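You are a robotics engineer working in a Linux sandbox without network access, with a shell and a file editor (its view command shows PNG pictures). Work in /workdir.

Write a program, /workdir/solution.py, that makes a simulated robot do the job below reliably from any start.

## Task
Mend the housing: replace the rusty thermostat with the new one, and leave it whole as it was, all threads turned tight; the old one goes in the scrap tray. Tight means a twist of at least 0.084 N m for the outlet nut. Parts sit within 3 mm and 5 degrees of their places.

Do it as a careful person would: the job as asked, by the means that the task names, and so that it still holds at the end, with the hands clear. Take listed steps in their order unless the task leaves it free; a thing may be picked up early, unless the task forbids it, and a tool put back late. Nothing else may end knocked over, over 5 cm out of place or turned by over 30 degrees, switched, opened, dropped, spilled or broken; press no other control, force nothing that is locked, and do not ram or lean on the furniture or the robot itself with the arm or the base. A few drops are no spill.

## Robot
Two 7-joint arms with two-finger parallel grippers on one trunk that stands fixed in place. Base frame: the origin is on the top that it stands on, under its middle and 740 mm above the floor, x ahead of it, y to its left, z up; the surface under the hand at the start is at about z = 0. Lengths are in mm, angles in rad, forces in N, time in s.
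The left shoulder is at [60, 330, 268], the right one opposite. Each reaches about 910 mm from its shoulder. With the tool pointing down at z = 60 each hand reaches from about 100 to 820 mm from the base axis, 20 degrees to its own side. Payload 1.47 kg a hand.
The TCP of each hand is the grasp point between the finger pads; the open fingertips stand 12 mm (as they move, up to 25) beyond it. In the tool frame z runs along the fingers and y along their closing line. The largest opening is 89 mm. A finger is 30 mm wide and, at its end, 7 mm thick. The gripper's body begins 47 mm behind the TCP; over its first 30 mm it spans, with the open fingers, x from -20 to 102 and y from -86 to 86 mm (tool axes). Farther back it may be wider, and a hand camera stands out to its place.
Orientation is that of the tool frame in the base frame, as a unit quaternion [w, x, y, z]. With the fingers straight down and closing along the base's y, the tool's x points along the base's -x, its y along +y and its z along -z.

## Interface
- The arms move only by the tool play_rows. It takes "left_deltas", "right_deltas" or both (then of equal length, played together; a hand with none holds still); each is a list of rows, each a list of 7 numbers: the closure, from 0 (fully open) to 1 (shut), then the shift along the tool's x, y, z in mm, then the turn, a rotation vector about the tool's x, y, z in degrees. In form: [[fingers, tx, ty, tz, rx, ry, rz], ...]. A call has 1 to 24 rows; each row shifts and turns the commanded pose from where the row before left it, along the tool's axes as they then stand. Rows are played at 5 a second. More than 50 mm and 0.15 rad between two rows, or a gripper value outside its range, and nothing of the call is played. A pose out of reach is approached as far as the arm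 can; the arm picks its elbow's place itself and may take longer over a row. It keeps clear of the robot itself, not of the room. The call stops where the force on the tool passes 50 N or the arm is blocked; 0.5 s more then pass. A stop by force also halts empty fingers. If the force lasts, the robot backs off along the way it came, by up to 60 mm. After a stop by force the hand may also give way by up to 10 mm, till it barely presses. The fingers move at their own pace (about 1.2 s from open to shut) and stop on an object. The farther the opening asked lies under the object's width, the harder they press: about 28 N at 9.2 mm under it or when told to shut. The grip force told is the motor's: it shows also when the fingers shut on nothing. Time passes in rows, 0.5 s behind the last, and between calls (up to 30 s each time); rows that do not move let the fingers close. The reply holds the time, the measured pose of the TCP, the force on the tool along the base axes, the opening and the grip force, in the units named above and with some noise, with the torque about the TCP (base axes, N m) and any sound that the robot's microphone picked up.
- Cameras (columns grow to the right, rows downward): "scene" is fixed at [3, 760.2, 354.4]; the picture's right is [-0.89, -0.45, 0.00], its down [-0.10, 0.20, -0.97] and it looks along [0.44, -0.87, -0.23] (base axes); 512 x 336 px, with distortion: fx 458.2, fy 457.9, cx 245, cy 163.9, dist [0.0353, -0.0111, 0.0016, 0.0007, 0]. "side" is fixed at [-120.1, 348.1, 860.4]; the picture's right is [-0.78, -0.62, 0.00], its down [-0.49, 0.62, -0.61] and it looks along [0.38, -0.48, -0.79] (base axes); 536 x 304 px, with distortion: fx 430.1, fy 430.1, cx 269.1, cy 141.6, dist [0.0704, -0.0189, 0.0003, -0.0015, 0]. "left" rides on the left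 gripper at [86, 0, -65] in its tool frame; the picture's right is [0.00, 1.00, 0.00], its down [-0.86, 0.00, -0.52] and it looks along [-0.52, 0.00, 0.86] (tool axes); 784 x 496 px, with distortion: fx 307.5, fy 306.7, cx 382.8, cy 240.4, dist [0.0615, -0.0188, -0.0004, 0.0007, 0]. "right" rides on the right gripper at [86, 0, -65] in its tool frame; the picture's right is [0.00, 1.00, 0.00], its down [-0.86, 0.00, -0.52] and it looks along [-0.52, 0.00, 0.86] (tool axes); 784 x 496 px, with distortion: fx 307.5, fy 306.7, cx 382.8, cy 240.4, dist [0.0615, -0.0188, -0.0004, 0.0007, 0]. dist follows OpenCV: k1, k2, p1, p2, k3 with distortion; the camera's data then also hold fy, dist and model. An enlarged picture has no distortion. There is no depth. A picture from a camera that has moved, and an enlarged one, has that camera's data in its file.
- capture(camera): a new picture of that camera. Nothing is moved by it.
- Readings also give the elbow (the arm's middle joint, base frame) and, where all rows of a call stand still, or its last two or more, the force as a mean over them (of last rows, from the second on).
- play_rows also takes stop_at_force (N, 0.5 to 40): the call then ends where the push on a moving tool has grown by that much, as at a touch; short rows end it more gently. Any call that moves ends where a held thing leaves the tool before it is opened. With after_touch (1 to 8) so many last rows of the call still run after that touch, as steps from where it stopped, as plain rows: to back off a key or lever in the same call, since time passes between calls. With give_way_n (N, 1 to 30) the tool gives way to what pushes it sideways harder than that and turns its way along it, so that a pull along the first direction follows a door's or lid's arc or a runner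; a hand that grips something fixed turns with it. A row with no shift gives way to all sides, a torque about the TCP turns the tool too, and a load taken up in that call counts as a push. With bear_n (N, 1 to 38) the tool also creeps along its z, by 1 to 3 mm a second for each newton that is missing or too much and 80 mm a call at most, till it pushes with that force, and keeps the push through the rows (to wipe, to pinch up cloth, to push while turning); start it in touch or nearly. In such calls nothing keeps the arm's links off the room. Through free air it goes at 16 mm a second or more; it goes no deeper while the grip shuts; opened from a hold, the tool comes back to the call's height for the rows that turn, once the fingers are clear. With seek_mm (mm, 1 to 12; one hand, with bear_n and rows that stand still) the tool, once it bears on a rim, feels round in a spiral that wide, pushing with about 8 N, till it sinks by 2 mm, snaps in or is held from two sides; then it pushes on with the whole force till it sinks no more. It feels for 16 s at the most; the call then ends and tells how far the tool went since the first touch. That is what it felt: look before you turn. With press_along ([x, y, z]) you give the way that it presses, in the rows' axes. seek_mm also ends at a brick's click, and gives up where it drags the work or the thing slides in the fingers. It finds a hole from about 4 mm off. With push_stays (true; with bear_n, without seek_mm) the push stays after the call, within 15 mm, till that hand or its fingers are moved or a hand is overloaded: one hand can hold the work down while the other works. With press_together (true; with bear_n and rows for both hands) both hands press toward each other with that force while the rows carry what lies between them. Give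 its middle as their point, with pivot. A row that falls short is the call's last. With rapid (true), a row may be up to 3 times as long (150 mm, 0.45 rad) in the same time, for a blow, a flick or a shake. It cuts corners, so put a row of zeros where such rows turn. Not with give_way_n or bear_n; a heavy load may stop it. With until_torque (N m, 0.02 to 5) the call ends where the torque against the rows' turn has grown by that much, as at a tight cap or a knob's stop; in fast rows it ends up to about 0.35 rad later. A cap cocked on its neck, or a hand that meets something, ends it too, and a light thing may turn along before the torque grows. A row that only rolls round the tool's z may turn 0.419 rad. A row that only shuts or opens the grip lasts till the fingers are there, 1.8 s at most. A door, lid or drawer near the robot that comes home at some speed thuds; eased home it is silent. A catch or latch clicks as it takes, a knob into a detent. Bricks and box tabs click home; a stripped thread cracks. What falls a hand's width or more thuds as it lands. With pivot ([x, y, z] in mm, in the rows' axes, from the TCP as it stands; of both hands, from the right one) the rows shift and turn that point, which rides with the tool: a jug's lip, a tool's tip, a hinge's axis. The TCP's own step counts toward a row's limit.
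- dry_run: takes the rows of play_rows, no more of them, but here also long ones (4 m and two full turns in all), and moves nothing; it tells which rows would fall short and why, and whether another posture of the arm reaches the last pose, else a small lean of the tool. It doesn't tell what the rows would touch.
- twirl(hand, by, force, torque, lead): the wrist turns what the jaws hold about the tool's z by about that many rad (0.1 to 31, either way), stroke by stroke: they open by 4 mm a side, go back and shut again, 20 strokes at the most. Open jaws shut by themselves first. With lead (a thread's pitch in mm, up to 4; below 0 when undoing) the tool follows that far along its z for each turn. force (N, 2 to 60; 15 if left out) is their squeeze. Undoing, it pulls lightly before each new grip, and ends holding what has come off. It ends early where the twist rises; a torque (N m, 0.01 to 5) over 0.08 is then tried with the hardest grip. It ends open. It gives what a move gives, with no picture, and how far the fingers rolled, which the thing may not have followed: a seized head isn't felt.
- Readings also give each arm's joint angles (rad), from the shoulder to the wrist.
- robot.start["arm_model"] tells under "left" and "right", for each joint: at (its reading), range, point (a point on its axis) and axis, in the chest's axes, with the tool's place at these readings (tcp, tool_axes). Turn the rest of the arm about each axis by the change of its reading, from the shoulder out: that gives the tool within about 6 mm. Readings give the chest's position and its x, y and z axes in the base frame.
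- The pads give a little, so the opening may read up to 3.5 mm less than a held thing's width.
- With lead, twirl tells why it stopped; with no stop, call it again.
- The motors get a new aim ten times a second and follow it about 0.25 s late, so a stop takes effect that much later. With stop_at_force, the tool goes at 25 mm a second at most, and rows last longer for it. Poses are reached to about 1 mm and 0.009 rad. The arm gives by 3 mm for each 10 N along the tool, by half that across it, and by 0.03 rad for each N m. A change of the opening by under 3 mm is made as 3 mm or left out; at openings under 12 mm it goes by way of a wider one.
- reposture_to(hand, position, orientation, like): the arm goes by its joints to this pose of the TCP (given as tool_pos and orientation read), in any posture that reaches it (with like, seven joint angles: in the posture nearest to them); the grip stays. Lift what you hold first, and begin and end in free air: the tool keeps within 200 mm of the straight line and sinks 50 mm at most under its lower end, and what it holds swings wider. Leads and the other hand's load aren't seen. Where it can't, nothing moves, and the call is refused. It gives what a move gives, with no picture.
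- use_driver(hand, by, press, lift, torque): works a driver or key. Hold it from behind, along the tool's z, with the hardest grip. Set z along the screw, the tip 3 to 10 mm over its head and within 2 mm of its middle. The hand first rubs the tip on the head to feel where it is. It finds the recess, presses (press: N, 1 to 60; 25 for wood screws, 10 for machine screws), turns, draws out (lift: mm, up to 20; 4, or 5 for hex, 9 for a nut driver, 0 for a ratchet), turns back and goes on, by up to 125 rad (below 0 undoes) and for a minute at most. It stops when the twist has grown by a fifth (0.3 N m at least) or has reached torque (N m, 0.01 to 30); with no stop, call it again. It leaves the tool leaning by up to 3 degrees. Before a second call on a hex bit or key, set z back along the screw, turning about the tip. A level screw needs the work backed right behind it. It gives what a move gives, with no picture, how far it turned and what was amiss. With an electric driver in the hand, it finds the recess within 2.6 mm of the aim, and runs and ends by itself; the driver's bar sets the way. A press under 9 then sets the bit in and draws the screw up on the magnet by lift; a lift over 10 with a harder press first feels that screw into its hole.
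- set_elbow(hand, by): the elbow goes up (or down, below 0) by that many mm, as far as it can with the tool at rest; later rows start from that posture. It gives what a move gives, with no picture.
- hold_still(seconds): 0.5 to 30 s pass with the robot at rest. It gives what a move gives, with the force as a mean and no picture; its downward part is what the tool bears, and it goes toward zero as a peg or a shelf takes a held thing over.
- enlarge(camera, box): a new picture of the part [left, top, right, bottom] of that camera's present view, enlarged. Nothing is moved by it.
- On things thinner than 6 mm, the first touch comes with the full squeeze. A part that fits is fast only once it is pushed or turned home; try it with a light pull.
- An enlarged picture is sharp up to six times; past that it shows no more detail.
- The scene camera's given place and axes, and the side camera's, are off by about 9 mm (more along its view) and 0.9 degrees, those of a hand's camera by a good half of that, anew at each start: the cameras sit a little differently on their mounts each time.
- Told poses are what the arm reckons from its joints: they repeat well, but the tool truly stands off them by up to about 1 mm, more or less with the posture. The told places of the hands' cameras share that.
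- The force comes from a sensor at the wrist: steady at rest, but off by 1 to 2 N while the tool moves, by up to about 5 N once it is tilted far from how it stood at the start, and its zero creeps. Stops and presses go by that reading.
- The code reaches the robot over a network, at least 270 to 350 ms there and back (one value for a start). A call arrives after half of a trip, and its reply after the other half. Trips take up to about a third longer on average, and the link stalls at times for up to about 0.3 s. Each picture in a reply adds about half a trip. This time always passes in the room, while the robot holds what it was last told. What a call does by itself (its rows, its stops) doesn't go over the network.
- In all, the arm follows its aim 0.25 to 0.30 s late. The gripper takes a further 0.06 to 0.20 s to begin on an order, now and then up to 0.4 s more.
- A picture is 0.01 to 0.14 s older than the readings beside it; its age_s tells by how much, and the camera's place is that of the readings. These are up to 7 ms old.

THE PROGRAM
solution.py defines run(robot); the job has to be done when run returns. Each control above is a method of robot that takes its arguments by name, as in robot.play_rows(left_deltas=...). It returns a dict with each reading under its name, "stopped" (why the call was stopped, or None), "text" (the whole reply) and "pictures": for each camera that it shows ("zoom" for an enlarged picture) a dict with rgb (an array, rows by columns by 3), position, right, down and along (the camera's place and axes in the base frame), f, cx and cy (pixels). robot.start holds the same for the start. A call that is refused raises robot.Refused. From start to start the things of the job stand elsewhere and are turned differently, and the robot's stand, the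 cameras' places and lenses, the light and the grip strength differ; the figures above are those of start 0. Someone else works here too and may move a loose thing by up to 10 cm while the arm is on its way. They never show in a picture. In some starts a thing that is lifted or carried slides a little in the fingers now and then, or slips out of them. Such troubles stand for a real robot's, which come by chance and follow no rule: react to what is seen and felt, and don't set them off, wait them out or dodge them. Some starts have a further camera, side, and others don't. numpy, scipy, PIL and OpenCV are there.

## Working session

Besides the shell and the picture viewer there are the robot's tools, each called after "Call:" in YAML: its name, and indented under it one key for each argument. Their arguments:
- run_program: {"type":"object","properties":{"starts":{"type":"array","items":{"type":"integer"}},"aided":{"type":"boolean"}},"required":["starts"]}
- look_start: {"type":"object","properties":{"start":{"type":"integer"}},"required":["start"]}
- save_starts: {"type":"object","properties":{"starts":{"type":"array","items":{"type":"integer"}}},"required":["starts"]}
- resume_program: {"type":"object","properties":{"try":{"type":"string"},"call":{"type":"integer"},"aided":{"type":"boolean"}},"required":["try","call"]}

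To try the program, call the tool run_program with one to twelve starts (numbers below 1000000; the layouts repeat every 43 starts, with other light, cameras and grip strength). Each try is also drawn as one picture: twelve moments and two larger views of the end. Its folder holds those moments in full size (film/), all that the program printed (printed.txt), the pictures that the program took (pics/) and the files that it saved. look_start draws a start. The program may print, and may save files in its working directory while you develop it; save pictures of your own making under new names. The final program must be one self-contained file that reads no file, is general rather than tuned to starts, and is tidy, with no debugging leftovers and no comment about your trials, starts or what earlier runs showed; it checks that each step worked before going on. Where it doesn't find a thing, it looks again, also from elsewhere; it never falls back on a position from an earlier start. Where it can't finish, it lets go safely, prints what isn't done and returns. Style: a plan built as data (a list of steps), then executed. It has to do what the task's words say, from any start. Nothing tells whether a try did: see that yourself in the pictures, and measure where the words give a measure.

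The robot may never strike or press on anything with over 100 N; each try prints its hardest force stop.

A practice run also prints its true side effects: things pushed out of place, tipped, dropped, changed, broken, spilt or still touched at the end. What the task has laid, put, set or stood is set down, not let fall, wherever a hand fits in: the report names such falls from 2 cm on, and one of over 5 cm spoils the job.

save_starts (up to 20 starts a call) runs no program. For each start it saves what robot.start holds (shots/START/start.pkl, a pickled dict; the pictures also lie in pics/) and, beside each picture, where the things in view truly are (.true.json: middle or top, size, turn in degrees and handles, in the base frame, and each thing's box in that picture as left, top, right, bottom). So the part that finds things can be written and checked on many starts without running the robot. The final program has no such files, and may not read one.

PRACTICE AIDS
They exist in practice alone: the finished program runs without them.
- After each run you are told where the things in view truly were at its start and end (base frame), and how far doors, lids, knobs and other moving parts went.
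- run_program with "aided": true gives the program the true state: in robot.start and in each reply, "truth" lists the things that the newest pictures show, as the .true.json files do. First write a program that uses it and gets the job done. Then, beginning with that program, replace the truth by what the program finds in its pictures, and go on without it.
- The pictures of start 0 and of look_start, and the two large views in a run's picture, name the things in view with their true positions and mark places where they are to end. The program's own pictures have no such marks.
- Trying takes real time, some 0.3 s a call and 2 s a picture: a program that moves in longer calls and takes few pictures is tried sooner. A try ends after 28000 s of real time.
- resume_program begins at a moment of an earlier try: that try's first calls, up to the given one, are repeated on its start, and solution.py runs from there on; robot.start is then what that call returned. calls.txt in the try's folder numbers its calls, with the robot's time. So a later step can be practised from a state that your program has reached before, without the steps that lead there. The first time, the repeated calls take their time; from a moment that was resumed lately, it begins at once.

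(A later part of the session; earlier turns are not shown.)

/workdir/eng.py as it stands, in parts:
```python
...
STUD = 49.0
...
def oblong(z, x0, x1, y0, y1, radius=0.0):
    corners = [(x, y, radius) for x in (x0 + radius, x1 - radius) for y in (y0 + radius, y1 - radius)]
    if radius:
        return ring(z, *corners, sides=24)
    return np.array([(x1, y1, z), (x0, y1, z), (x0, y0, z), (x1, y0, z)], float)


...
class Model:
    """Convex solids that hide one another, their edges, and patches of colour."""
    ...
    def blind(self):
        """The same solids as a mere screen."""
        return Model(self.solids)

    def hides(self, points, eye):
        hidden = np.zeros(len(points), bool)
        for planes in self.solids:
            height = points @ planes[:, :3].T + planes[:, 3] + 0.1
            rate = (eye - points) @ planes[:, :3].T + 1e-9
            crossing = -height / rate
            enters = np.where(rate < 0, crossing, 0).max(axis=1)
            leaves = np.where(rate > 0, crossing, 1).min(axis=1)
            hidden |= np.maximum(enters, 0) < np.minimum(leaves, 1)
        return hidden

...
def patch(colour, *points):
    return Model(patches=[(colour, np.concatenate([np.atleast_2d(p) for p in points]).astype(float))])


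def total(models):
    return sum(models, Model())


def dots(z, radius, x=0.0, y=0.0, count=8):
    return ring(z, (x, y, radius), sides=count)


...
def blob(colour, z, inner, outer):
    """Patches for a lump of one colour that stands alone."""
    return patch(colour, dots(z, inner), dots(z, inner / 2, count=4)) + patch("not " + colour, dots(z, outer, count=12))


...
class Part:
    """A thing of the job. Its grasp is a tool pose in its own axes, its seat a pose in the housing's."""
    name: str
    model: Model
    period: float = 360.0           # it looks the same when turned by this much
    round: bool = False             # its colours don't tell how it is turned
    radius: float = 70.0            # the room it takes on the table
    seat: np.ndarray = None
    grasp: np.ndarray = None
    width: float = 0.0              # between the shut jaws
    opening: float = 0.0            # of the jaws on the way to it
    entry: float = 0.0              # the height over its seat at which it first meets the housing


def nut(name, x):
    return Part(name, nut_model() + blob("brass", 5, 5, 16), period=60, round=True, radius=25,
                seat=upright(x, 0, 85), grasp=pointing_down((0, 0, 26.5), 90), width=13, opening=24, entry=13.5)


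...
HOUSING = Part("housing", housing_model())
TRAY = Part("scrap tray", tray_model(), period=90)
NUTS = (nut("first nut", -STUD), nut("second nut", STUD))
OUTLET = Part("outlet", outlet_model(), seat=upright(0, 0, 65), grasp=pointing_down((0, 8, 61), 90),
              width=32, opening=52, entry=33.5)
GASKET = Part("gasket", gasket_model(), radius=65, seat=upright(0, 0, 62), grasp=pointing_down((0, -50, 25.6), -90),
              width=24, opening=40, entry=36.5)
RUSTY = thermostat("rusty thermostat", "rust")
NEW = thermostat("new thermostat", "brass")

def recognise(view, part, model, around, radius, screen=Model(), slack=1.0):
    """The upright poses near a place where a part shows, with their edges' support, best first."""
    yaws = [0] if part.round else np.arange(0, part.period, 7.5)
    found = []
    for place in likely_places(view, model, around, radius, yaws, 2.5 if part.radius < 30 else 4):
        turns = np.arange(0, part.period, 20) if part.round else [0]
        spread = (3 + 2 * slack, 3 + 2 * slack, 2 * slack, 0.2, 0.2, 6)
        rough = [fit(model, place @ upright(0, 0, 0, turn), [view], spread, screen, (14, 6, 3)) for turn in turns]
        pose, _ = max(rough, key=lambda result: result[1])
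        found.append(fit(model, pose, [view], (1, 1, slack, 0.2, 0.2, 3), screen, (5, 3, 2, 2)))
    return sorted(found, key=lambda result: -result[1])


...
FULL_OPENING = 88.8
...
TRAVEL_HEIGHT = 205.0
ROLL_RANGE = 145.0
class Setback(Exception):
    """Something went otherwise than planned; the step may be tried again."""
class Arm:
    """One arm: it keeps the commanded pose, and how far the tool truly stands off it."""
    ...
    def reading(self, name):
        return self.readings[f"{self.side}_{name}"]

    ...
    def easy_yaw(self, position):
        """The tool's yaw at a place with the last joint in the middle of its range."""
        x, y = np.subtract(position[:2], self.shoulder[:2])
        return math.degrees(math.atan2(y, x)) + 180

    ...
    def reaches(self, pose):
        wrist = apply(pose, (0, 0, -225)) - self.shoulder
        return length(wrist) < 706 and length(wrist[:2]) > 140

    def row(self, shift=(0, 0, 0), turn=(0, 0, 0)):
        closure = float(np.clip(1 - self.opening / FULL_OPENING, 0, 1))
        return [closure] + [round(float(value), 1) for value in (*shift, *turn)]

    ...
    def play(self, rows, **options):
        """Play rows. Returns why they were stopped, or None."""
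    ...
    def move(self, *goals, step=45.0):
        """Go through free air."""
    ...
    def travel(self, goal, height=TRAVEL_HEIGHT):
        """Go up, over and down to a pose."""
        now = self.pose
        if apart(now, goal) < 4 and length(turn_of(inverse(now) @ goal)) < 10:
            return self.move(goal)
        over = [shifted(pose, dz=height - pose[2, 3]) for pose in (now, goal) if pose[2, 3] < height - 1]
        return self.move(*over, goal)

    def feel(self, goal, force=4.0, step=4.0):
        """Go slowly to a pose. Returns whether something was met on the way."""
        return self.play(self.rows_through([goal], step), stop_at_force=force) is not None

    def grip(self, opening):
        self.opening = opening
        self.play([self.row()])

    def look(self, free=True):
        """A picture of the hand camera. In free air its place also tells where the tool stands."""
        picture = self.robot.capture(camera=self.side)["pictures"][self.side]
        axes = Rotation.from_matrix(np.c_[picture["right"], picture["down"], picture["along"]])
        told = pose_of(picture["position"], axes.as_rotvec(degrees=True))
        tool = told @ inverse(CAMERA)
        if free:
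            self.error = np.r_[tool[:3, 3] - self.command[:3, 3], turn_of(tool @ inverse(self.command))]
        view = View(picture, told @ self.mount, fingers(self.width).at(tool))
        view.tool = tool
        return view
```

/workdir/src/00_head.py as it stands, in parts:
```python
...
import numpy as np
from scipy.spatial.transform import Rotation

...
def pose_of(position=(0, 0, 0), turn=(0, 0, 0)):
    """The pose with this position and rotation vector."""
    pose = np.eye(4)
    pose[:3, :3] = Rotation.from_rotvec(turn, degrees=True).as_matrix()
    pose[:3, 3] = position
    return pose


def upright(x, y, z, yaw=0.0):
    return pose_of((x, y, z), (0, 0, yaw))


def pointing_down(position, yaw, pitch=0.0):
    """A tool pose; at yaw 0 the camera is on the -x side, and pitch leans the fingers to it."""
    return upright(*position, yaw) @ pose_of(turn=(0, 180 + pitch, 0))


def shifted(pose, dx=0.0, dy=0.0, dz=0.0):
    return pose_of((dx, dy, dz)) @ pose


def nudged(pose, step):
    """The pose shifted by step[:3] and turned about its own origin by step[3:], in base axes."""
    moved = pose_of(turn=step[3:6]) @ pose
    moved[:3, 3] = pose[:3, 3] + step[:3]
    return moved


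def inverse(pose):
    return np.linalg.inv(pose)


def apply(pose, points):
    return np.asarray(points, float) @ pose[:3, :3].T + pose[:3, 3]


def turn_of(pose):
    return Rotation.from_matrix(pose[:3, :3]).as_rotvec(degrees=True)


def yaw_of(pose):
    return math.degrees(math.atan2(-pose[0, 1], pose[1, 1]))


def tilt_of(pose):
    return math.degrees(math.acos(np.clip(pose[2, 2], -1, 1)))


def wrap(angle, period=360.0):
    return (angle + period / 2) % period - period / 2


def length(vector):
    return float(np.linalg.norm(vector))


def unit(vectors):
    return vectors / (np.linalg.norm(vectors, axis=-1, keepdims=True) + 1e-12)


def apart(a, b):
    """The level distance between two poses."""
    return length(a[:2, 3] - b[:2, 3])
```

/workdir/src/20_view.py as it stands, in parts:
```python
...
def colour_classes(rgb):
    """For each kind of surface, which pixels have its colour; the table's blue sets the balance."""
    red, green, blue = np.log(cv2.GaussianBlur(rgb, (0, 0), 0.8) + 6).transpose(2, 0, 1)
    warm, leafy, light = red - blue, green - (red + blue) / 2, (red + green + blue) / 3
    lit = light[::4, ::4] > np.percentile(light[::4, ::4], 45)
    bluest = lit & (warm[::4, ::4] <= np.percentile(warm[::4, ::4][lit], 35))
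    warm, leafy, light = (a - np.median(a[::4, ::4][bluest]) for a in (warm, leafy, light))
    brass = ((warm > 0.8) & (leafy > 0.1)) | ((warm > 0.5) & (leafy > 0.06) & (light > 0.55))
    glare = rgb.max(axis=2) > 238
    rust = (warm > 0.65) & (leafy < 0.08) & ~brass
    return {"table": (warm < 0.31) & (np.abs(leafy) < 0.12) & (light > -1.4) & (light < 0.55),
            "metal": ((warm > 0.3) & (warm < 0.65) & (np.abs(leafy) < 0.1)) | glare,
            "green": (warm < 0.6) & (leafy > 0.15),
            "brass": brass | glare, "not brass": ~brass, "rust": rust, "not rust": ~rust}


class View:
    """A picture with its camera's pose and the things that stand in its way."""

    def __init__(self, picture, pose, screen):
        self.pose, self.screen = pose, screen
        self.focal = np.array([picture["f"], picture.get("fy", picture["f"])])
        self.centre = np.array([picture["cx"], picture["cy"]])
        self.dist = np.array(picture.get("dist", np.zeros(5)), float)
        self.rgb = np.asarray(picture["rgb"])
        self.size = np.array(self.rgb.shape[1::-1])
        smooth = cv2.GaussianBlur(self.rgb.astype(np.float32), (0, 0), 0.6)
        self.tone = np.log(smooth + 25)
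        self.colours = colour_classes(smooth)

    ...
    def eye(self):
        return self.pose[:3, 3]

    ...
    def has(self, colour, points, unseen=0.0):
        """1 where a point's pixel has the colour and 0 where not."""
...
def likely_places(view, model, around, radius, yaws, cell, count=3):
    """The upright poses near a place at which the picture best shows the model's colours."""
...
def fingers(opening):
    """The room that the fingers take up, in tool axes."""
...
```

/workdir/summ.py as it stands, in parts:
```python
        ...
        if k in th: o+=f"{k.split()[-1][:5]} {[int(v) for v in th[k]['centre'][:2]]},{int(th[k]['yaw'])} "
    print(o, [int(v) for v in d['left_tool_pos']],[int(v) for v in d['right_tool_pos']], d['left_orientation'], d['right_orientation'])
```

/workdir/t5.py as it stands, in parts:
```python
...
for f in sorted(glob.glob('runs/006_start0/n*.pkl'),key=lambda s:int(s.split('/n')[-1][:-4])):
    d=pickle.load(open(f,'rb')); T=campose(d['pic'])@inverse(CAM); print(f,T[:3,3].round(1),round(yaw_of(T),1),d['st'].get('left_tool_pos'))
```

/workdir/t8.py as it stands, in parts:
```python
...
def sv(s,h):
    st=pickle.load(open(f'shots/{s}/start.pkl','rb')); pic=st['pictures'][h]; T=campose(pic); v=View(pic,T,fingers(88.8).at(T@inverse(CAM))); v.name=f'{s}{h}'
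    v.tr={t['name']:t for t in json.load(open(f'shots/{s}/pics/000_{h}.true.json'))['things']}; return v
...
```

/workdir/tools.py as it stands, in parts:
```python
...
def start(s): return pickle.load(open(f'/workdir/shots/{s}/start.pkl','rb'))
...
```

```bash
cd /workdir; python3 - <<'E'
import pickle,numpy as np
L=[];R=[]
for s in range(33):
    st=pickle.load(open(f'shots/{s}/start.pkl','rb')); L.append(st['left_tool_pos']+[np.degrees(st['left_joint angles'][6])]); R.append(st['right_tool_pos']+[np.degrees(st['right_joint angles'][6])])
for A in (L,R): print(np.min(A,0).round(),np.max(A,0).round())
s=open('src/10_solids.py').read()
s=s.replace('''    return patch(colour, dots(z, inner), dots(z, inner / 2, count=4)) + patch("not " + colour, dots(z, outer, count=12))''','''    return patch(colour, dots(z, inner), dots(z, inner / 2, count=4)) + patch("table", dots(z, outer, count=12))''')
s=s.replace('''"""Patches for a lump of one colour that stands alone."""''','''"""Patches for a lump of one colour that stands alone on the table."""''')
s=s.replace('''    def hides(self''','''    def plain(self):
        """The same solids and edges without colours."""
        return Model(self.solids, self.edges)

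    def hides(self''')
open('src/10_solids.py','w').write(s)
s=open('src/20_view.py').read()
s=s.replace('''"brass": brass | glare, "not brass": ~brass, "rust": rust, "not rust": ~rust}''','''"brass": brass | glare,
            "rust": rust,
            "low": brass | rust}''')
s=s.replace('''    def __init__(self, picture, pose, screen):
        self.pose, self.screen = pose, screen
''','''    def __init__(self, picture, pose, screen, tool=None):
        self.pose, self.screen, self.tool = pose, screen, tool
''')
open('src/20_view.py','w').write(s)
s=open('src/30_arm.py').read()
s=s.replace('''        view = View(picture, told @ self.mount, fingers(self.width).at(tool))
        view.tool = tool
        return view
''','''        return View(picture, told @ self.mount, fingers(self.width).at(tool), tool)
''')
open('src/30_arm.py','w').write(s)
s=open('src/25_parts.py').read()
s=s[:s.index('def recognise')]+'''def colour_share(view, model, pose):
    """How well the least fitting patch of a model shows its colour."""
    return min(float(view.has(colour, apply(pose, points), unseen=0.5).mean()) for colour, points in model.patches)


def recognise(view, part, model, around, radius, screen=Model(), slack=1.0):
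    """The upright pose near a place where a part shows best, and how well (0 if nowhere)."""
    yaws = [0] if part.round else np.arange(0, part.period, 7.5)
    best = None, 0.0
    for place in likely_places(view, model, around, radius, yaws, 2.5 if part.radius < 30 else 4):
        turns = np.arange(0, part.period, 20) if part.round else [0]
        spread = (3 + 2 * slack, 3 + 2 * slack, 2 * slack, 0.2, 0.2, 6)
        rough = [fit(model, place @ upright(0, 0, 0, turn), [view], spread, screen, (14, 6, 3)) for turn in turns]
        pose, _ = max(rough, key=lambda result: result[1])
        pose, support = fit(model, pose, [view], (1, 1, slack, 0.2, 0.2, 3), screen, (5, 3, 2, 2))
        score = support * min(1.0, colour_share(view, model, pose) / 0.45)
        if score > best[1]:
            best = pose, score
    return best


class TableMap:
    """Where pictures have shown the bare table, and where at most something low stands on it."""
    CELL, CORNER, SHAPE = 5.0, np.array([-100.0, -600.0]), (220, 240)

    def __init__(self):
        self.cells = self.CORNER + self.CELL * np.moveaxis(np.indices(self.SHAPE), 0, -1)
        self.bare, self.low = np.zeros(self.SHAPE, bool), np.zeros(self.SHAPE, bool)

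    def add(self, view):
        points = np.c_[self.cells.reshape(-1, 2), np.zeros(self.bare.size)]
        near = np.linalg.norm(points - view.eye, axis=1) < 2 * view.eye[2]
        self.bare |= (near & (view.has("table", points) > 0)).reshape(self.SHAPE)
        self.low |= (near & (view.has("low", points) > 0)).reshape(self.SHAPE)

    def disc(self, centre, radius):
        return np.linalg.norm(self.cells - centre[:2], axis=2) < radius

    def room(self, free):
        """For each cell, the distance to the nearest one that isn't free; specks don't count."""
        free = cv2.morphologyEx(np.pad(free, 3).astype(np.uint8), cv2.MORPH_CLOSE, np.ones((3, 3), np.uint8))
        return self.CELL * cv2.distanceTransform(free, cv2.DIST_L2, 5)[3:-3, 3:-3]

    def at(self, table, places):
        index = np.clip(np.round((places - self.CORNER) / self.CELL).astype(int), 0, np.array(self.SHAPE) - 1)
        return table[index[..., 0], index[..., 1]]


'''
s=s.replace('''    entry: float = 0.0 ''','''    hover: float = 45.0             # the height over the grasp at which the fingers are clear of it
    entry: float = 0.0 ''').replace("opening=24, entry","opening=24, hover=25, entry")
open('src/25_parts.py','w').write(s)
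E
cat > src/40_job.py <<'E'
# ---------------------------------------------------------------- the job

SEEN = 0.5              # the least share of its edges that a part must show
PITCH = 1.25            # of the studs' thread
STROKE = 240.0
TIGHT = 0.084
ON_TABLE = (2, 2, 0.5, 0.2, 0.2, 2)
IN_HAND = (2, 2, 4, 2, 2, 2)
SPIRAL = [(0, 0), (0, 0)] + [(r * math.cos(a), r * math.sin(a)) for r in (0.6, 1.2) for a in np.arange(6) * 1.05 + r]


def levelled(pose, z=0.0):
    return upright(*pose[:2, 3], z, yaw_of(pose))


class Job:
    """What is known of the work, and the steps that change it."""

    def __init__(self, robot):
        self.arms = [Arm(robot, side) for side in ("left", "right")]
        self.arm = None
        self.table = TableMap()
        self.poses = {}                 # where each thing was last seen
        self.scores = {}                # how well it showed while the table was surveyed
        self.seated = {RUSTY, GASKET, OUTLET, *NUTS}
        self.held, self.hold = None, None       # the part in the hand and its pose in tool axes

    # ---- seeing

    def pose(self, part):
        if part is self.held:
            return self.arm.pose @ self.hold
        return self.poses[HOUSING] @ part.seat if part in self.seated else self.poses[part]

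    def assembly(self):
        """The housing with all that sits on it."""
        models = [HOUSING.model]
        for part in self.seated:
            coloured = part in (OUTLET, GASKET)
            models.append((part.model if coloured else part.model.plain()).at(part.seat))
        return total(models)

    def screen(self, view, part):
        """Whatever may stand in front of a part."""
        others = [p for p in (HOUSING, *self.seated) if p is not part]
        models = [p.model.blind().at(self.pose(p)) for p in others]
        if self.held not in (None, part):
            models.append(self.load().blind().at(view.tool @ self.hold))
        return total(models)

    def load(self):
        """The held part, with the gasket if that clings to it."""
        if self.held is OUTLET and GASKET not in self.seated and self.poses.get(GASKET) is None:
            return OUTLET.model + GASKET.model.blind().at(upright(0, 0, -3))
        return self.held.model

    def follow(self, part, view, guess=None, spread=ON_TABLE):
        """Measure a part that is about where it is expected. Returns its pose, or None."""
        if guess is None:
            guess = levelled(self.pose(part), 0 if part is HOUSING else self.pose(part)[2, 3])
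        pose, support = fit(part.model, guess, [view], spread, self.screen(view, part), (10, 5, 3, 2, 2))
        return pose if support >= SEEN else None

    def follow_housing(self, view):
        pose = self.follow(HOUSING, view)
        if pose is None:
            raise Setback("the housing is not where it was")
        self.poses[HOUSING] = pose

    def spot(self, part, view, around, radius):
        """Look for a thing on the table. Returns whether it was found."""
        if part is HOUSING:
            load = self.load().blind().at(view.tool @ self.hold) if self.held else Model()
            pose, score = recognise(view, part, self.assembly(), around, radius, load)
            if score >= SEEN and not self.seated & {OUTLET, GASKET}:
                turned = yaw_of(pose) - yaw_of(self.poses[HOUSING])
                pose = pose @ upright(0, 0, 0, wrap(turned, 180) - turned)
        else:
            pose, score = recognise(view, part, part.model, around, radius, self.screen(view, part))
        if score >= SEEN:
            self.poses[part] = pose
        return score >= SEEN

    def lookouts(self, part):
        """Tool poses to look for a thing from, with the middle and radius of the search."""
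        arm, housing = self.arm, self.poses[HOUSING][:3, 3]
        if part in self.poses:
            place = self.poses[part][:3, 3]
            yield self.above(place, TRAVEL_HEIGHT), place, 130
            yield self.above(place, 300, arm.easy_yaw(place)), place, 220
        middle = (housing + arm.shoulder) / 2
        for place in (housing, middle + 0.3 * (housing - middle)):
            for roll in (-110, 0, 110):
                yield self.above(place, 340, arm.easy_yaw(place) + roll), place, 450

    def locate(self, part):
        """Go over a thing and find it, from elsewhere if need be."""
        for lookout, around, radius in self.lookouts(part):
            self.go(lookout)
            view = self.arm.look()
            if self.held:
                self.follow_hold(view)
            if part is HOUSING and apart(lookout, self.poses[HOUSING]) < 120:
                pose = self.follow(HOUSING, view)
                if pose is not None:
                    self.poses[HOUSING] = pose
                    return view
            if self.spot(part, view, around, radius):
                return view
        raise Setback(f"the {part.name} is nowhere to be seen")

    def follow_hold(self, view):
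        """Measure how the held part sits in the hand."""
        self.check_hold()
        if self.held in NUTS:
            return
        pose = self.follow(self.held, view, view.tool @ self.hold, IN_HAND)
        if pose is None:
            pose = self.follow(self.held, view, shifted(view.tool @ self.hold, dz=-6), IN_HAND)
        if pose is not None:
            self.hold = inverse(view.tool) @ pose

    def check_hold(self):
        if self.held and self.arm.width < self.held.width - 5:
            part, self.poses[self.held] = self.held, levelled(self.pose(self.held))
            self.held = None
            raise Setback(f"the {part.name} has slipped out of the fingers")

    # ---- moving about

    def above(self, place, height, yaw=None):
        """A tool pose over a place, or as near it as the arm reaches."""
        arm = self.arm
        if yaw is None:
            roll = wrap(yaw_of(arm.pose) - arm.easy_yaw(place))
            yaw = arm.easy_yaw(place) + np.clip(roll, -130, 130)
        way = np.subtract(place[:2], arm.shoulder[:2])
        limit = math.sqrt(680 ** 2 - (height + 225 - arm.shoulder[2]) ** 2)
        return pointing_down((*arm.shoulder[:2] + unit(way) * np.clip(length(way), 170, limit), height), yaw)

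    def head_room(self):
        """For each cell of the table, how far it is from anything that may be tall."""
        free = self.table.bare | self.table.low | self.table.disc(self.poses[HOUSING][:3, 3], 100)
        for centre in [arm.shoulder for arm in self.arms] + [np.zeros(2)]:
            free &= ~self.table.disc(centre, 90)
        return self.table.room(free)

    def go(self, goal):
        """Travel to a pose, and high up if something tall may stand on the way."""
        way = np.linspace(self.arm.pose[:2, 3], goal[:2, 3], 20)
        height = TRAVEL_HEIGHT
        if length(way[-1] - way[0]) > 60 and self.table.at(self.head_room(), way).min() < 25:
            far = np.linalg.norm(way - self.arm.shoulder[:2], axis=1).max()
            height = np.clip(math.sqrt(max(695 ** 2 - far ** 2, 0)) + self.arm.shoulder[2] - 225, height, 345)
        try:
            self.arm.travel(goal, height)
        finally:
            self.check_hold()

    def ease(self, tool, room):
        """How comfortable a tool pose is for the wrist and the camera."""
        camera = self.table.at(room, apply(tool, (85, 0, -65))[:2])
        roll = abs(self.arm.roll(tool))
        return min(camera, 70) - 0.1 * roll - 3 * max(0, roll - ROLL_RANGE + 10)

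    def easiest(self, part, pose, hold):
        """Of the tool poses that have a part at a pose or one that looks the same, the easiest."""
        room = self.head_room()
        tools = [pose @ upright(0, 0, 0, turn) @ inverse(hold) for turn in np.arange(0, 360, part.period)]
        return max(tools, key=lambda tool: self.ease(tool, room))

    def nearest(self, part, pose, hold):
        """Of the same poses, the one that needs the least turn of the hand."""
        turned = yaw_of(self.arm.pose) - yaw_of(pose @ inverse(hold))
        return pose @ upright(0, 0, 0, turned - wrap(turned, part.period)) @ inverse(hold)

    def free_spot(self, part):
        """A pose on the bare table at which a part can be set down and fetched again."""
        table, arm, housing = self.table, self.arm, self.poses[HOUSING][:3, 3]
        free = table.bare & ~table.disc(housing, 88)
        for other, pose in self.poses.items():
            if other not in (part, HOUSING, TRAY) and other not in self.seated and pose is not None:
                free &= ~table.disc(pose[:3, 3], other.radius)
        head_room = np.minimum(self.head_room(), np.linalg.norm(table.cells - housing[:2], axis=2) - 60)
        reach = np.linalg.norm(table.cells - arm.shoulder[:2], axis=2)
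        score = (2 * np.minimum(table.room(free) - part.radius, 25) + np.minimum(head_room, 90)
                 - 0.15 * np.linalg.norm(table.cells - housing[:2], axis=2) - 500 * ((reach < 220) | (reach > 620)))
        x, y = table.cells[np.unravel_index(np.argmax(score), score.shape)]
        now = yaw_of(self.pose(part))
        places = [upright(x, y, 0, now + turn) for turn in range(-90, 91, 15)]
        return max(places, key=lambda place: self.ease(place @ inverse(self.hold), head_room)
                   - 0.1 * abs(wrap(yaw_of(place) - now)))

    # ---- handling

    def grasp(self, part, grasp=None, choose=None):
        """Find a part and shut the fingers on it."""
        arm, seated = self.arm, part in self.seated
        hold = inverse(part.grasp if grasp is None else grasp)
        arm.opening = part.opening
        view = self.locate(HOUSING if seated else part)
        pose = self.measure(part, view) if seated else self.poses[part]
        self.go(shifted((choose or self.easiest)(part, pose, hold), dz=part.hover))
        view = arm.look()
        if seated:
            self.follow_housing(view)
        pose = self.measure(part, view, pose)
        tool = self.nearest(part, pose, hold)
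        arm.move(shifted(tool, dz=part.hover - 8))
        if arm.feel(tool, 5) and arm.pose[2, 3] > tool[2, 3] + 2.5:
            raise Setback(f"the fingers met something on the way to the {part.name}")
        arm.grip(0)
        if abs(arm.width - part.width) > 3:
            raise Setback(f"the fingers have not got the {part.name}")
        self.seated.discard(part)
        self.held, self.hold = part, inverse(arm.pose) @ tool @ hold

    def measure(self, part, view, guess=None):
        """The pose of a part that stands on the table or sits on the housing."""
        place = self.pose(part)
        if guess is None:
            guesses = [place @ upright(0, 0, 0, turn) for turn in (range(0, 60, 15) if part in NUTS else [0])]
        else:
            guesses = [upright(*place[:3, 3], yaw_of(guess))]
        spread = (1, 1, 1, 0.2, 0.2, 5) if part in self.seated else (2, 2, 0.5, 0.2, 0.2, 5)
        screen = self.screen(view, part)
        pose, support = max((fit(part.model, guess, [view], spread, screen, (8, 5, 3, 2, 2)) for guess in guesses),
                            key=lambda result: result[1])
        if support < SEEN:
            raise Setback(f"the {part.name} is not where it was")
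        if part in NUTS and part in self.seated:
            return upright(*place[:3, 3], yaw_of(pose))
        return levelled(pose, place[2, 3])

    def lift(self, height):
        """Draw the held part straight up, gently."""
        stuck = self.arm.feel(shifted(self.arm.pose, dz=height), 12)
        self.check_hold()
        if stuck:
            raise Setback(f"the {self.held.name} sticks")

    def set_down(self, place):
        """Lower the held part to a pose until it touches, and let go."""
        arm, part = self.arm, self.held
        self.go(shifted(place, dz=35) @ inverse(self.hold))
        self.follow_hold(arm.look())
        tool = place @ inverse(self.hold)
        arm.move(shifted(tool, dz=18))
        touched = arm.feel(shifted(tool, dz=-3), 3.5, step=2)
        self.check_hold()
        if touched and arm.pose[2, 3] > tool[2, 3] + 11:
            self.table.bare &= ~self.table.disc(place[:3, 3], 50)
            raise Setback(f"something is in the way of the {part.name}")
        self.let_go(place)

    def let_go(self, place):
        part, self.held = self.held, None
        self.poses[part] = place
        self.arm.grip(part.opening)
        self.arm.move(shifted(self.arm.pose, dz=part.hover), step=20)

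    def line_up(self, height, aside=(0, 0), tries=4):
        """Bring the held part exactly over its seat by sight. Returns the tool's pose at the seat."""
        arm, part = self.arm, self.held
        for attempt in range(tries + 1):
            tool = shifted(self.nearest(part, levelled(self.poses[HOUSING], self.poses[HOUSING][2, 3]) @ part.seat,
                                        self.hold), *aside)
            goal = shifted(tool, dz=height)
            ends = [(-STUD, 0, 0), (STUD, 0, 0)] if part.period == 360 else [(0, 0, 0)]
            off = np.abs(apply(goal @ self.hold, ends) - apply(arm.pose @ self.hold, ends))
            if attempt == tries or (attempt and off[:, :2].max() < 0.2 and off[:, 2].max() < 1.0):
                return tool
            arm.move(goal, step=15)
            view = arm.look()
            self.follow_hold(view)
            self.follow_housing(view)

    def insert(self, depth):
        """Lower the held part onto the housing until it is at most that far over its seat."""
        arm, part = self.arm, self.held
        self.locate(HOUSING)
        self.go(shifted(self.easiest(part, self.poses[HOUSING] @ part.seat, self.hold), dz=max(part.entry + 18, 42)))
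        view = arm.look()
        self.follow_hold(view)
        self.follow_housing(view)
        for aside in SPIRAL:
            tool = self.line_up(part.entry + 4, aside)
            arm.feel(shifted(tool, dz=depth - 4), 4, step=2)
            self.check_hold()
            if arm.pose[2, 3] - tool[2, 3] < depth:
                return
            arm.move(shifted(arm.pose, dz=tool[2, 3] + part.entry + 4 - arm.pose[2, 3]), step=4)
        raise Setback(f"the {part.name} does not go onto its seat")

    def stroke(self, sweep, fresh=True, **options):
        """Turn the held nut along its thread, after taking a new grip if fresh."""
        arm, count, rows = self.arm, round(abs(sweep) / 24), []
        roll = (0, 0, -math.copysign(24, sweep))
        if fresh:
            arm.opening = 21
            rows = [arm.row()] + [arm.row(turn=np.negative(roll))] * count
            arm.opening = 0
            rows.append(arm.row())
        rises = np.diff(np.round(np.linspace(0, PITCH * sweep / 360, count + 1), 1))
        return arm.play(rows + [arm.row((0, 0, -rise), roll) for rise in rises], **options)

    def start_of_stroke(self, sweep):
        """A chooser of the grasp on a nut that leaves the wrist room for a stroke."""
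        def choose(part, pose, hold):
            tools = [pose @ upright(0, 0, 0, turn) @ inverse(hold) for turn in np.arange(0, 360, part.period)]
            return min(tools, key=lambda tool: abs(self.arm.roll(tool) + sweep / 2))
        return choose

    # ---- the steps

    def find_housing(self):
        for x, y in ((290, 150), (430, 150), (230, 220)):
            for arm in self.arms:
                position = (x, arm.sign * y, 400)
                arm.travel(pointing_down(position, arm.easy_yaw(position) - arm.sign * 135), 340)
                self.survey(arm.look(), 3)
            if self.scores.get(HOUSING, 0) >= SEEN:
                return
        raise Setback("the housing is nowhere to be seen")

    def survey(self, view, slack):
        self.table.add(view)
        for part, model in ((HOUSING, self.assembly()), (NEW, NEW.model), (TRAY, TRAY.model)):
            if part is HOUSING and self.arm:
                continue
            pose, score = recognise(view, part, model, (450, 0), 480, slack=slack)
            if score >= max(SEEN, self.scores.get(part, 0)):
                self.poses[part], self.scores[part] = levelled(pose), score

    def choose_arm(self):
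        """The nearer arm on the side of the gasket's tab works; the other waits out of the way."""
        def cost(arm):
            x, y, _ = apply(inverse(self.poses[HOUSING]), arm.shoulder)
            return y > 0, math.hypot(x, y)
        self.arm, idle = sorted(self.arms, key=cost)
        position = idle.shoulder + (430, -20 * idle.sign, 230)
        idle.move(pointing_down(position, idle.easy_yaw(position) - idle.sign * 135))

    def calibrate(self):
        """Find how the camera truly sits on the hand, from views of the housing all round."""
        arm, model, told, seen = self.arm, self.assembly(), [], []
        arm.mount = np.eye(4)
        for roll in (-120, 0, 120):
            place = self.poses[HOUSING][:3, 3]
            arm.travel(pointing_down((*place[:2], 215), arm.easy_yaw(place) + arm.sign * roll), 340)
            view = arm.look()
            pose, score = recognise(view, HOUSING, model, place, 130, slack=3)
            if score < SEEN:
                self.locate(HOUSING)
                raise Setback("the housing is not where it was")
            pose, _ = fit(model, pose, [view], (2, 2, 3, 0.7, 0.7, 1), reaches=(6, 3, 2, 2, 2))
            self.poses[HOUSING] = levelled(pose)
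            told.append(view.pose)
            seen.append(inverse(view.pose) @ pose)
            self.survey(view, 3)

        def misfit(x):
            marks = oblong(70, -100, 100, -100, 100)
            return np.ravel([apply(camera @ pose_of(x[3:6], x[6:]) @ housing, marks)
                             - apply(upright(x[0], x[1], 0, x[2]), marks) for camera, housing in zip(told, seen)])

        housing = self.poses[HOUSING]
        result = least_squares(misfit, [*housing[:2, 3], yaw_of(housing)] + [0] * 6)
        if np.abs(result.fun).max() > 1.2:
            raise Setback("the views of the housing disagree")
        arm.mount = pose_of(result.x[3:6], result.x[6:])
        self.poses[HOUSING] = upright(*result.x[:2], 0, result.x[2])

    def unscrew(self, part):
        arm = self.arm
        if part in self.seated:
            self.grasp(part, choose=self.start_of_stroke(STROKE))
            for count in range(16):
                self.stroke(STROKE, fresh=count > 0)
                if count >= 9:
                    before = arm.pose
                    if not arm.feel(shifted(before, dz=7), 3.5, step=1.5):
                        break
                    arm.move(before)
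            else:
                raise Setback(f"the {part.name} does not come off")
            self.lift(10)
        self.lay_aside(part)

    def lay_aside(self, part):
        if part in self.seated:
            self.grasp(part)
            self.lift(part.entry + 6)
        if part is self.held:
            self.set_down(self.free_spot(part))
        self.locate(part)

    def take_off_outlet(self):
        if OUTLET in self.seated:
            self.grasp(OUTLET)
            self.lift(GASKET.entry + 6)
        if self.held is OUTLET and GASKET in self.seated:
            view = self.arm.look()
            if colour_share(view, GASKET.model, shifted(self.pose(OUTLET), dz=-3)) > 0.7:
                self.seated.discard(GASKET)
                self.poses[GASKET] = None
        self.lay_aside(OUTLET)

    def take_off_gasket(self):
        if self.poses.get(GASKET, True) is not None:
            self.lay_aside(GASKET)

    def tray_place(self, grasp):
        """Where in the tray the old thermostat can be set with this grasp, or None."""
        arm, tray = self.arm, levelled(self.poses[TRAY])
        towards = apply(inverse(tray), arm.shoulder)[:2]
        for limit in (15, 25, 34):
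            x, y, _ = apply(tray, (*np.clip(towards, -limit, limit), 0))
            place = upright(x, y, 4, arm.easy_yaw((x, y)) - yaw_of(grasp))
            if all(arm.reaches(shifted(place, dz=dz) @ grasp) for dz in (0, 45)):
                return place
        return None

    def scrap(self):
        arm = self.arm
        if self.held is not RUSTY:
            self.locate(TRAY)
            grasps = [leaning_grasp(pitch) for pitch in (0, 15, 25, 35, 42, 48)]
            self.grasp(RUSTY, next((g for g in grasps if self.tray_place(g) is not None), grasps[-1]))
            self.lift(42)
        place = self.tray_place(inverse(self.hold))
        if place is None:
            raise Setback("the scrap tray is out of reach")
        over = shifted(place, dz=45) @ inverse(self.hold)
        half = nudged(over, [*(arm.pose[:2, 3] - over[:2, 3]) / 2, 0, 0, 0, 0])
        arm.move(shifted(arm.pose, dz=35), shifted(half, dz=arm.pose[2, 3] + 35 - half[2, 3]), over)
        self.set_down(place)
        view = arm.look()
        self.follow(RUSTY, view)
        arm.move(shifted(half, dz=TRAVEL_HEIGHT - half[2, 3]))

    def put_on(self, part):
        if part is GASKET and self.poses[GASKET] is None:
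            return
        if part is not self.held:
            self.grasp(part)
            self.lift(15)
        self.insert(1.5)
        self.let_go(self.poses[HOUSING] @ part.seat)
        view = self.arm.look()
        self.follow_housing(view)
        seat = self.poses[HOUSING] @ part.seat
        pose = self.follow(part, view, seat, (1, 1, 1.5, 1.5, 1.5, 2))
        self.seated.add(part)
        if part is OUTLET:
            self.seated.add(GASKET)
        if pose is None or length(pose[:3, 3] - seat[:3, 3]) > 1.8 or tilt_of(inverse(seat) @ pose) > 2.5:
            raise Setback(f"the {part.name} does not sit right")

    def screw_on(self, part):
        if part is not self.held:
            self.grasp(part)
            self.lift(15)
        self.insert(10.5)
        raise KeyboardInterrupt

    def recover(self):
        """Get the hand clear after a setback."""
        arm = self.arm
        if arm is None:
            return
        if self.held is None:
            arm.grip(max(arm.opening, min(arm.width + 12, FULL_OPENING)))
        if arm.pose[2, 3] < 150:
            arm.feel(shifted(arm.pose, dz=40), 12)


def leaning_grasp(pitch):
    """A grasp on a thermostat's bridge with the fingers leaning, their lower corner just clear of it."""
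    slope = max(math.tan(math.radians(pitch)), 1e-6)
    middle = (min(30 * math.cos(math.radians(pitch)), 10 / slope) - 10 * slope) / 2
    return pointing_down((middle, 0, 31.3), 0, pitch) @ pose_of((15, 0, -25))


PLAN = [
    ("find the housing", Job.find_housing),
    ("choose the arm", Job.choose_arm),
    ("calibrate the hand camera", Job.calibrate),
    ("take off the first nut", Job.unscrew, NUTS[0]),
    ("take off the second nut", Job.unscrew, NUTS[1]),
    ("take off the outlet", Job.take_off_outlet),
    ("take off the gasket", Job.take_off_gasket),
    ("put the rusty thermostat in the scrap tray", Job.scrap),
    ("seat the new thermostat", Job.put_on, NEW),
    ("put the gasket back", Job.put_on, GASKET),
    ("put the outlet back", Job.put_on, OUTLET),
    ("screw on the first nut", Job.screw_on, NUTS[0]),
    ("screw on the second nut", Job.screw_on, NUTS[1]),
]


def attempt(job, title, action, *parts):
    for _ in range(4):
        try:
            action(job, *parts)
            print("done:", title)
            return True
        except Setback as setback:
            print(f"setback ({title}): {setback}")
            job.recover()
    return False


def run(robot):
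    job = Job(robot)
    for index, step in enumerate(PLAN):
        if not attempt(job, *step):
            print("NOT DONE:", "; ".join(title for title, *_ in PLAN[index:]))
            return
E
sed -i 's/^from scipy.spatial.transform import Rotation/from scipy.optimize import least_squares\nfrom scipy.spatial.transform import Rotation/' src/00_head.py
cat > src/90_debug.py <<'E'


# ================================================================ development harness
import pickle, os, sys, time, traceback, inspect
np.set_printoptions(suppress=True, precision=2, linewidth=200)
_ALL = {p.name: p for p in (HOUSING, TRAY, *NUTS, OUTLET, GASKET, RUSTY, NEW)}
_S = dict(calls=0, t=0.0, pics=0, truth=[])
def _f(p): return f"[{p[0,3]:.1f} {p[1,3]:.1f} {p[2,3]:.1f} y{yaw_of(p):.1f} t{min(tilt_of(p),180-tilt_of(p)) if tilt_of(p)>150 else tilt_of(p):.1f}]"
class _Rob:
    def __init__(s, r): s._r = r; s.start = r.start; s.Refused = r.Refused
    def __getattr__(s, n):
        f = getattr(s._r, n)
        def g(**k):
            _S['calls'] += 1
            rep = f(**k)
            _S['t'] = rep.get('time', _S['t']); _S['truth'] = rep.get('truth', _S['truth']); _S['last'] = rep
            return rep
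        return g
def _who(n=2):
    return '<'.join(fr.function for fr in inspect.stack(0)[1:8] if not fr.function.startswith('_') and fr.function not in ('attempt','run','<genexpr>','<listcomp>'))[:40]
_play = Arm.play
def _dplay(self, rows, **o):
    r = _play(self, rows, **o)
    ex = [l[:110] for l in _S['last']['text'].split('\n') if not l.startswith(('left', 'right', 'chest', 'time'))]
    print(f"{_S['t']:6.1f} #{_S['calls']} {self.side[0]} {_who():28s} {_f(self.pose)} told-cmd {self.told()[:3,3]-self.command[:3,3]} F {self.reading('wrist_force')} Tz {self.reading('wrist_torque')[2]} w {self.width} q7 {math.degrees(self.reading('joint angles')[6]):.0f} el {[int(v) for v in self.reading('elbow')]}", *ex)
    return r
Arm.play = _dplay
_look = Arm.look
def _dlook(self, free=True):
    v = _look(self, free); _S['pics'] += 1; v.n = _S['calls']
    pic = dict(_S['last']['pictures'][self.side]); pic['rgb'] = cv2.imencode('.png', np.asarray(pic['rgb']))[1]
    pickle.dump(dict(pic=pic, pose=v.pose, tool=v.tool, w=self.width, truth=_S['truth']), open(f"v{v.n}.pkl", 'wb'))
    print(f"       #{v.n} look err {self.error}", ' '.join(f"<{t['name']} {t['centre']} {t['yaw']} {t['tilt']}>" for t in _S['truth'] if 'centre' in t and not any(k in t['name'] for k in ('leaflet', 'board', 'tray'))))
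    return v
Arm.look = _dlook
_fit = fit; _FITS = []
def fit(model, pose, views, spread, screen=Model(), reaches=(14, 6, 3, 2, 2)):
    p, s = _fit(model, pose, views, spread, screen, reaches)
    if len(reaches) > 3:
        name = next((k for k, q in _ALL.items() if q.model is model), 'model')
        print(f"           fit {name} {_f(p)} sup {s:.2f} moved {p[:3,3]-pose[:3,3]}")
        _FITS.append((views[0].n, name, p, s, pose))
    return p, s
def _state(job):
    enc = lambda d: {k.name: v for k, v in d.items()}
    st = {k: v for k, v in job.__dict__.items() if k not in ('arms', 'arm', 'table', 'poses', 'scores', 'seated', 'held')}
    return dict(rest=st, arms=[{k: v for k, v in a.__dict__.items() if k != 'robot'} for a in job.arms], arm=job.arm and job.arm.side,
                table=job.table.__dict__, poses=enc(job.poses), scores=enc(job.scores), seated=[p.name for p in job.seated], held=job.held and job.held.name, calls=_S['calls'])
def _restore(robot, path):
    st = pickle.load(open(path, 'rb')); job = Job.__new__(Job); job.__dict__.update(st['rest'])
    job.arms = []
    for d in st['arms']:
        a = Arm.__new__(Arm); a.__dict__.update(d); a.robot = robot; job.arms.append(a)
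    job.arm = next((a for a in job.arms if a.side == st['arm']), None)
    job.table = TableMap(); job.table.__dict__.update(st['table'])
    job.poses = {_ALL[k]: v for k, v in st['poses'].items()}; job.scores = {_ALL[k]: v for k, v in st['scores'].items()}
    job.seated = {_ALL[k] for k in st['seated']}; job.held = _ALL.get(st['held']); _S['calls'] = st['calls']
    return job
_attempt = attempt
def attempt(job, *step):
    i = [s[0] for s in PLAN].index(step[0])
    pickle.dump(_state(job), open(f'state{i}.pkl', 'wb'))
    print(f"=== STEP {i} {step[0]} after call {_S['calls']} t {_S['t']} cpu {time.process_time():.0f}")
    if i >= _STOP: raise KeyboardInterrupt
    r = _attempt(job, *step)
    if i == 2: print('MOUNT', job.arm.mount[:3, 3], turn_of(job.arm.mount), _f(job.poses[HOUSING]), {k.name: (_f(job.poses[k]), round(v, 2)) for k, v in job.scores.items()})
    return r
_run = run
def run(robot):
    global Job
    robot = _Rob(robot)
    try:
        if _RESUME:
            job = _restore(robot, _RESUME[0]); _S['job'] = job
            if _EXPERIMENT: _EXPERIMENT(job)
            else:
                for step in PLAN[_RESUME[1]:]:
                    if not attempt(job, *step): print('NOT DONE'); break
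        else: _run(robot)
    except KeyboardInterrupt: print('STOPPED HERE', _S['calls'])
    except Exception: traceback.print_exc(file=sys.stdout)
    pickle.dump(_FITS, open('fits.pkl', 'wb')); print('END', _S['t'], _S['calls'], 'pics', _S['pics'], 'cpu', time.process_time())
_STOP = 99; _RESUME = None; _EXPERIMENT = None
E
cat > mk.sh <<'E'
# usage: sh mk.sh [final | 'python lines']
cat src/00_head.py src/10_solids.py src/20_view.py src/25_parts.py src/30_arm.py src/40_job.py > eng.py
if [ "$1" = final ]; then cp eng.py solution.py; else cat eng.py src/90_debug.py > solution.py; printf '%s\n' "$1" >> solution.py; fi
python3 -c "import solution"
E
sh mk.sh '_STOP=3'; python3 -c "
from eng import *
np.set_printoptions(suppress=True,precision=2)
print(leaning_grasp(0),leaning_grasp(42),RUSTY.grasp,sep='\n')"
```

```text
[ 334.  148.  258. -171.] [512. 354. 361. 135.]
[ 354. -330.  216. -165.] [665. -68. 365. 165.]
[[-1.   0.   0.  -0. ]
 [ 0.   1.   0.   0. ]
 [-0.   0.  -1.  56.3]
 [ 0.   0.   0.   1. ]]
[[-0.74  0.   -0.67  6.63]
 [ 0.    1.    0.    0.  ]
 [ 0.67  0.   -0.74 59.92]
 [ 0.    0.    0.    1.  ]]
[[-1.   0.   0.   0. ]
 [ 0.   1.   0.   0. ]
 [-0.   0.  -1.  56.3]
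 [ 0.   0.   0.   1. ]]
```

```bash
cd /workdir; python3 - <<'E'
from eng import *
import pickle
class R: pass
for s in range(33):
    r=R(); r.start=pickle.load(open(f'shots/{s}/start.pkl','rb')); out=f'{s:2d}'
    for h in('left','right'):
        a=Arm(r,h); q=np.degrees(a.reading('joint angles')).round().astype(int)
        out+=f" | {np.round(a.command[:3,3]).astype(int)} rel {a.roll(a.command):4.0f} q {q} el {np.round(a.reading('elbow')).astype(int)}"
    print(out)
print(a.shoulder)
E
```

```text
 0 | [423 188 315] rel -159 q [  39  -18  -15  120   -5   77 -154] el [ 36 367 562] | [ 366 -141  352] rel  148 q [  59  -25  -21  119   -9   85 -140] el [  35 -407  554]
 1 | [395 240 338] rel -165 q [   9  -26    5  123    2   82 -167] el [-19 338 555] | [ 427 -179  306] rel  158 q [  84  -28  -50  120  -21   80 -138] el [  88 -440  543]
 2 | [397 237 321] rel -165 q [  25  -25   -8  126   -3   80 -161] el [ -9 370 555] | [ 360 -155  345] rel  150 q [  59  -28  -21  122  -10   84 -140] el [  28 -420  550]
 3 | [400 232 324] rel -164 q [  25  -25   -7  125   -3   80 -161] el [ -5 367 556] | [ 422 -190  307] rel  159 q [  82  -30  -49  121  -22   81 -138] el [  83 -450  540]
 4 | [428 176 266] rel -157 q [  39  -15  -14  126   -4   69 -154] el [ 46 358 564] | [ 424 -185  274] rel  158 q [  81  -28  -50  125  -22   75 -139] el [  84 -441  543]
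 5 | [351 174 332] rel -152 q [  53  -31  -19  127  -10   83 -142] el [  8 427 545] | [ 432 -166  264] rel  156 q [  83  -23  -52  124  -19   72 -140] el [  90 -418  551]
 6 | [387 254 310] rel -167 q [  35  -30  -17  130   -8   79 -158] el [-14 401 547] | [ 430 -172  288] rel  157 q [  85  -26  -52  122  -21   76 -138] el [  93 -434  545]
 7 | [512 354 310] rel  177 q [  71   60 -115  104   54  103  135] el [186 116 433] | [453 -94 280] rel  149 q [  25   -4    5  113    0   71 -149] el [  88 -311  564]
 8 | [378 266 328] rel -169 q [  80  -50  -44  126  -32   94 -134] el [ 61 534 485] | [381 -90 348] rel  143 q [  46  -15   -8  113   -2   82 -141] el [  47 -354  564]
 9 | [334 205 361] rel -156 q [  53  -37  -19  125  -11   90 -142] el [ -8 448 533] | [ 432 -164  296] rel  156 q [  83  -23  -50  120  -18   76 -140] el [  89 -418  551]
10 | [362 150 340] rel -149 q [  37  -25   -5  122   -2   82 -147] el [  3 378 556] | [ 665 -330  216] rel -180 q [ 34  35 -47  81  26  75 165] el [ 246 -252  487]
11 | [406 223 323] rel -163 q [  37  -24  -16  124   -6   80 -156] el [ 11 385 556] | [ 374 -116  365] rel  146 q [  59  -20  -20  113   -7   86 -139] el [  48 -386  560]
12 | [342 192 345] rel -154 q [  21  -32    4  127    2   85 -156] el [-44 367 544] | [ 665 -329  216] rel -180 q [ -40   41   59   81  -35   78 -160] el [ 251 -432  472]
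13 | [406 222 316] rel -163 q [  77  -36  -45  123  -25   84 -139] el [ 65 476 528] | [381 -92 350] rel  143 q [  45  -15   -7  113   -2   83 -142] el [  45 -354  564]
14 | [467 219 284] rel -165 q [  76  -20  -53  119  -16   74 -151] el [ 84 407 555] | [ 365 -142  334] rel  148 q [  61  -26  -23  122  -10   82 -139] el [  37 -413  553]
15 | [362 148 336] rel -149 q [  42  -25   -8  123   -4   82 -145] el [  9 385 556] | [ 439 -147  297] rel  154 q [  83  -19  -50  117  -15   76 -142] el [  93 -396  556]
16 | [408 218 316] rel -162 q [  25  -22   -6  124   -2   78 -160] el [  5 361 559] | [ 369 -132  327] rel  147 q [  62  -24  -23  122  -10   81 -138] el [  43 -407  555]
17 | [429 175 303] rel -157 q [  28  -15   -5  120   -1   75 -156] el [ 38 347 564] | [ 363 -147  320] rel  149 q [  62  -27  -24  125  -11   80 -138] el [  36 -421  551]
18 | [334 204 354] rel -155 q [  54  -37  -20  126  -12   89 -142] el [ -5 451 532] | [ 374 -116  353] rel  146 q [  60  -20  -21  115   -7   84 -139] el [  48 -388  560]
19 | [403 227 353] rel -163 q [  26  -23   -7  119   -3   84 -160] el [  2 366 558] | [ 379 -100  346] rel  144 q [  53  -17  -15  114   -4   82 -140] el [  48 -368  563]
20 | [424 185 297] rel -158 q [  39  -17  -15  123   -5   74 -154] el [ 38 366 563] | [ 354 -168  333] rel  151 q [  62  -31  -25  126  -13   84 -138] el [  27 -439  543]
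21 | [403 227 263] rel -163 q [  23  -23   -6  133   -2   69 -161] el [  2 361 558] | [ 363 -148  323] rel  149 q [  61  -27  -24  125  -11   81 -138] el [  35 -420  551]
22 | [350 177 335] rel -152 q [  30  -29   -1  127   -1   83 -151] el [-24 380 549] | [ 665 -330  216] rel  180 q [ -34   35   47   81  -26   75 -165] el [ 246 -408  487]
23 | [427 273 262] rel -171 q [   9  -20    0  131    0   69 -171] el [  9 338 561] | [ 550 -330  262] rel  180 q [ 104  -39  -84  106  -39   81 -151] el [ 154 -491  500]
24 | [447 257 258] rel -169 q [  18  -16   -7  128   -2   67 -168] el [ 34 345 564] | [ 374 -117  305] rel  146 q [  57  -21  -19  124   -7   76 -140] el [  43 -387  560]
25 | [467 229 282] rel -166 q [  76  -21  -54  120  -18   74 -151] el [ 83 415 552] | [ 432 -168  281] rel  156 q [  83  -24  -50  122  -19   74 -140] el [  89 -421  550]
26 | [362 152 321] rel -149 q [  27  -25    3  126    1   79 -151] el [-10 362 556] | [ 433 -164  260] rel  156 q [  83  -22  -52  125  -18   70 -140] el [  91 -415  552]
27 | [407 220 281] rel -162 q [  17  -22    0  130    0   72 -163] el [  1 348 559] | [ 430 -171  260] rel  157 q [  83  -24  -52  125  -20   71 -140] el [  89 -425  549]
28 | [400 234 327] rel -164 q [  36  -26  -16  124   -7   81 -157] el [  3 389 554] | [ 427 -179  290] rel  158 q [  82  -27  -49  122  -21   76 -139] el [  85 -435  545]
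29 | [352 171 352] rel -151 q [  61  -32  -24  122  -12   87 -138] el [ 25 439 543] | [ 376 -110  335] rel  145 q [  48  -19  -11  118   -4   81 -142] el [  38 -370  562]
30 | [380 263 334] rel -168 q [  81  -50  -44  125  -32   95 -133] el [ 66 533 486] | [386 -68 296] rel  141 q [  37  -12    1  118    0   74 -141] el [  53 -334  566]
31 | [354 167 328] rel -151 q [  21  -28    6  127    3   81 -154] el [-27 358 551] | [ 434 -330  328] rel -180 q [  78  -45  -53  118  -35   93 -147] el [  63 -521  496]
32 | [351 174 331] rel -152 q [  30  -29   -1  127   -1   82 -151] el [-23 379 550] | [ 549 -330  332] rel -180 q [ 107  -40  -79   95  -40   94 -151] el [ 163 -488  498]
[  60.1 -330.   267.9]
```

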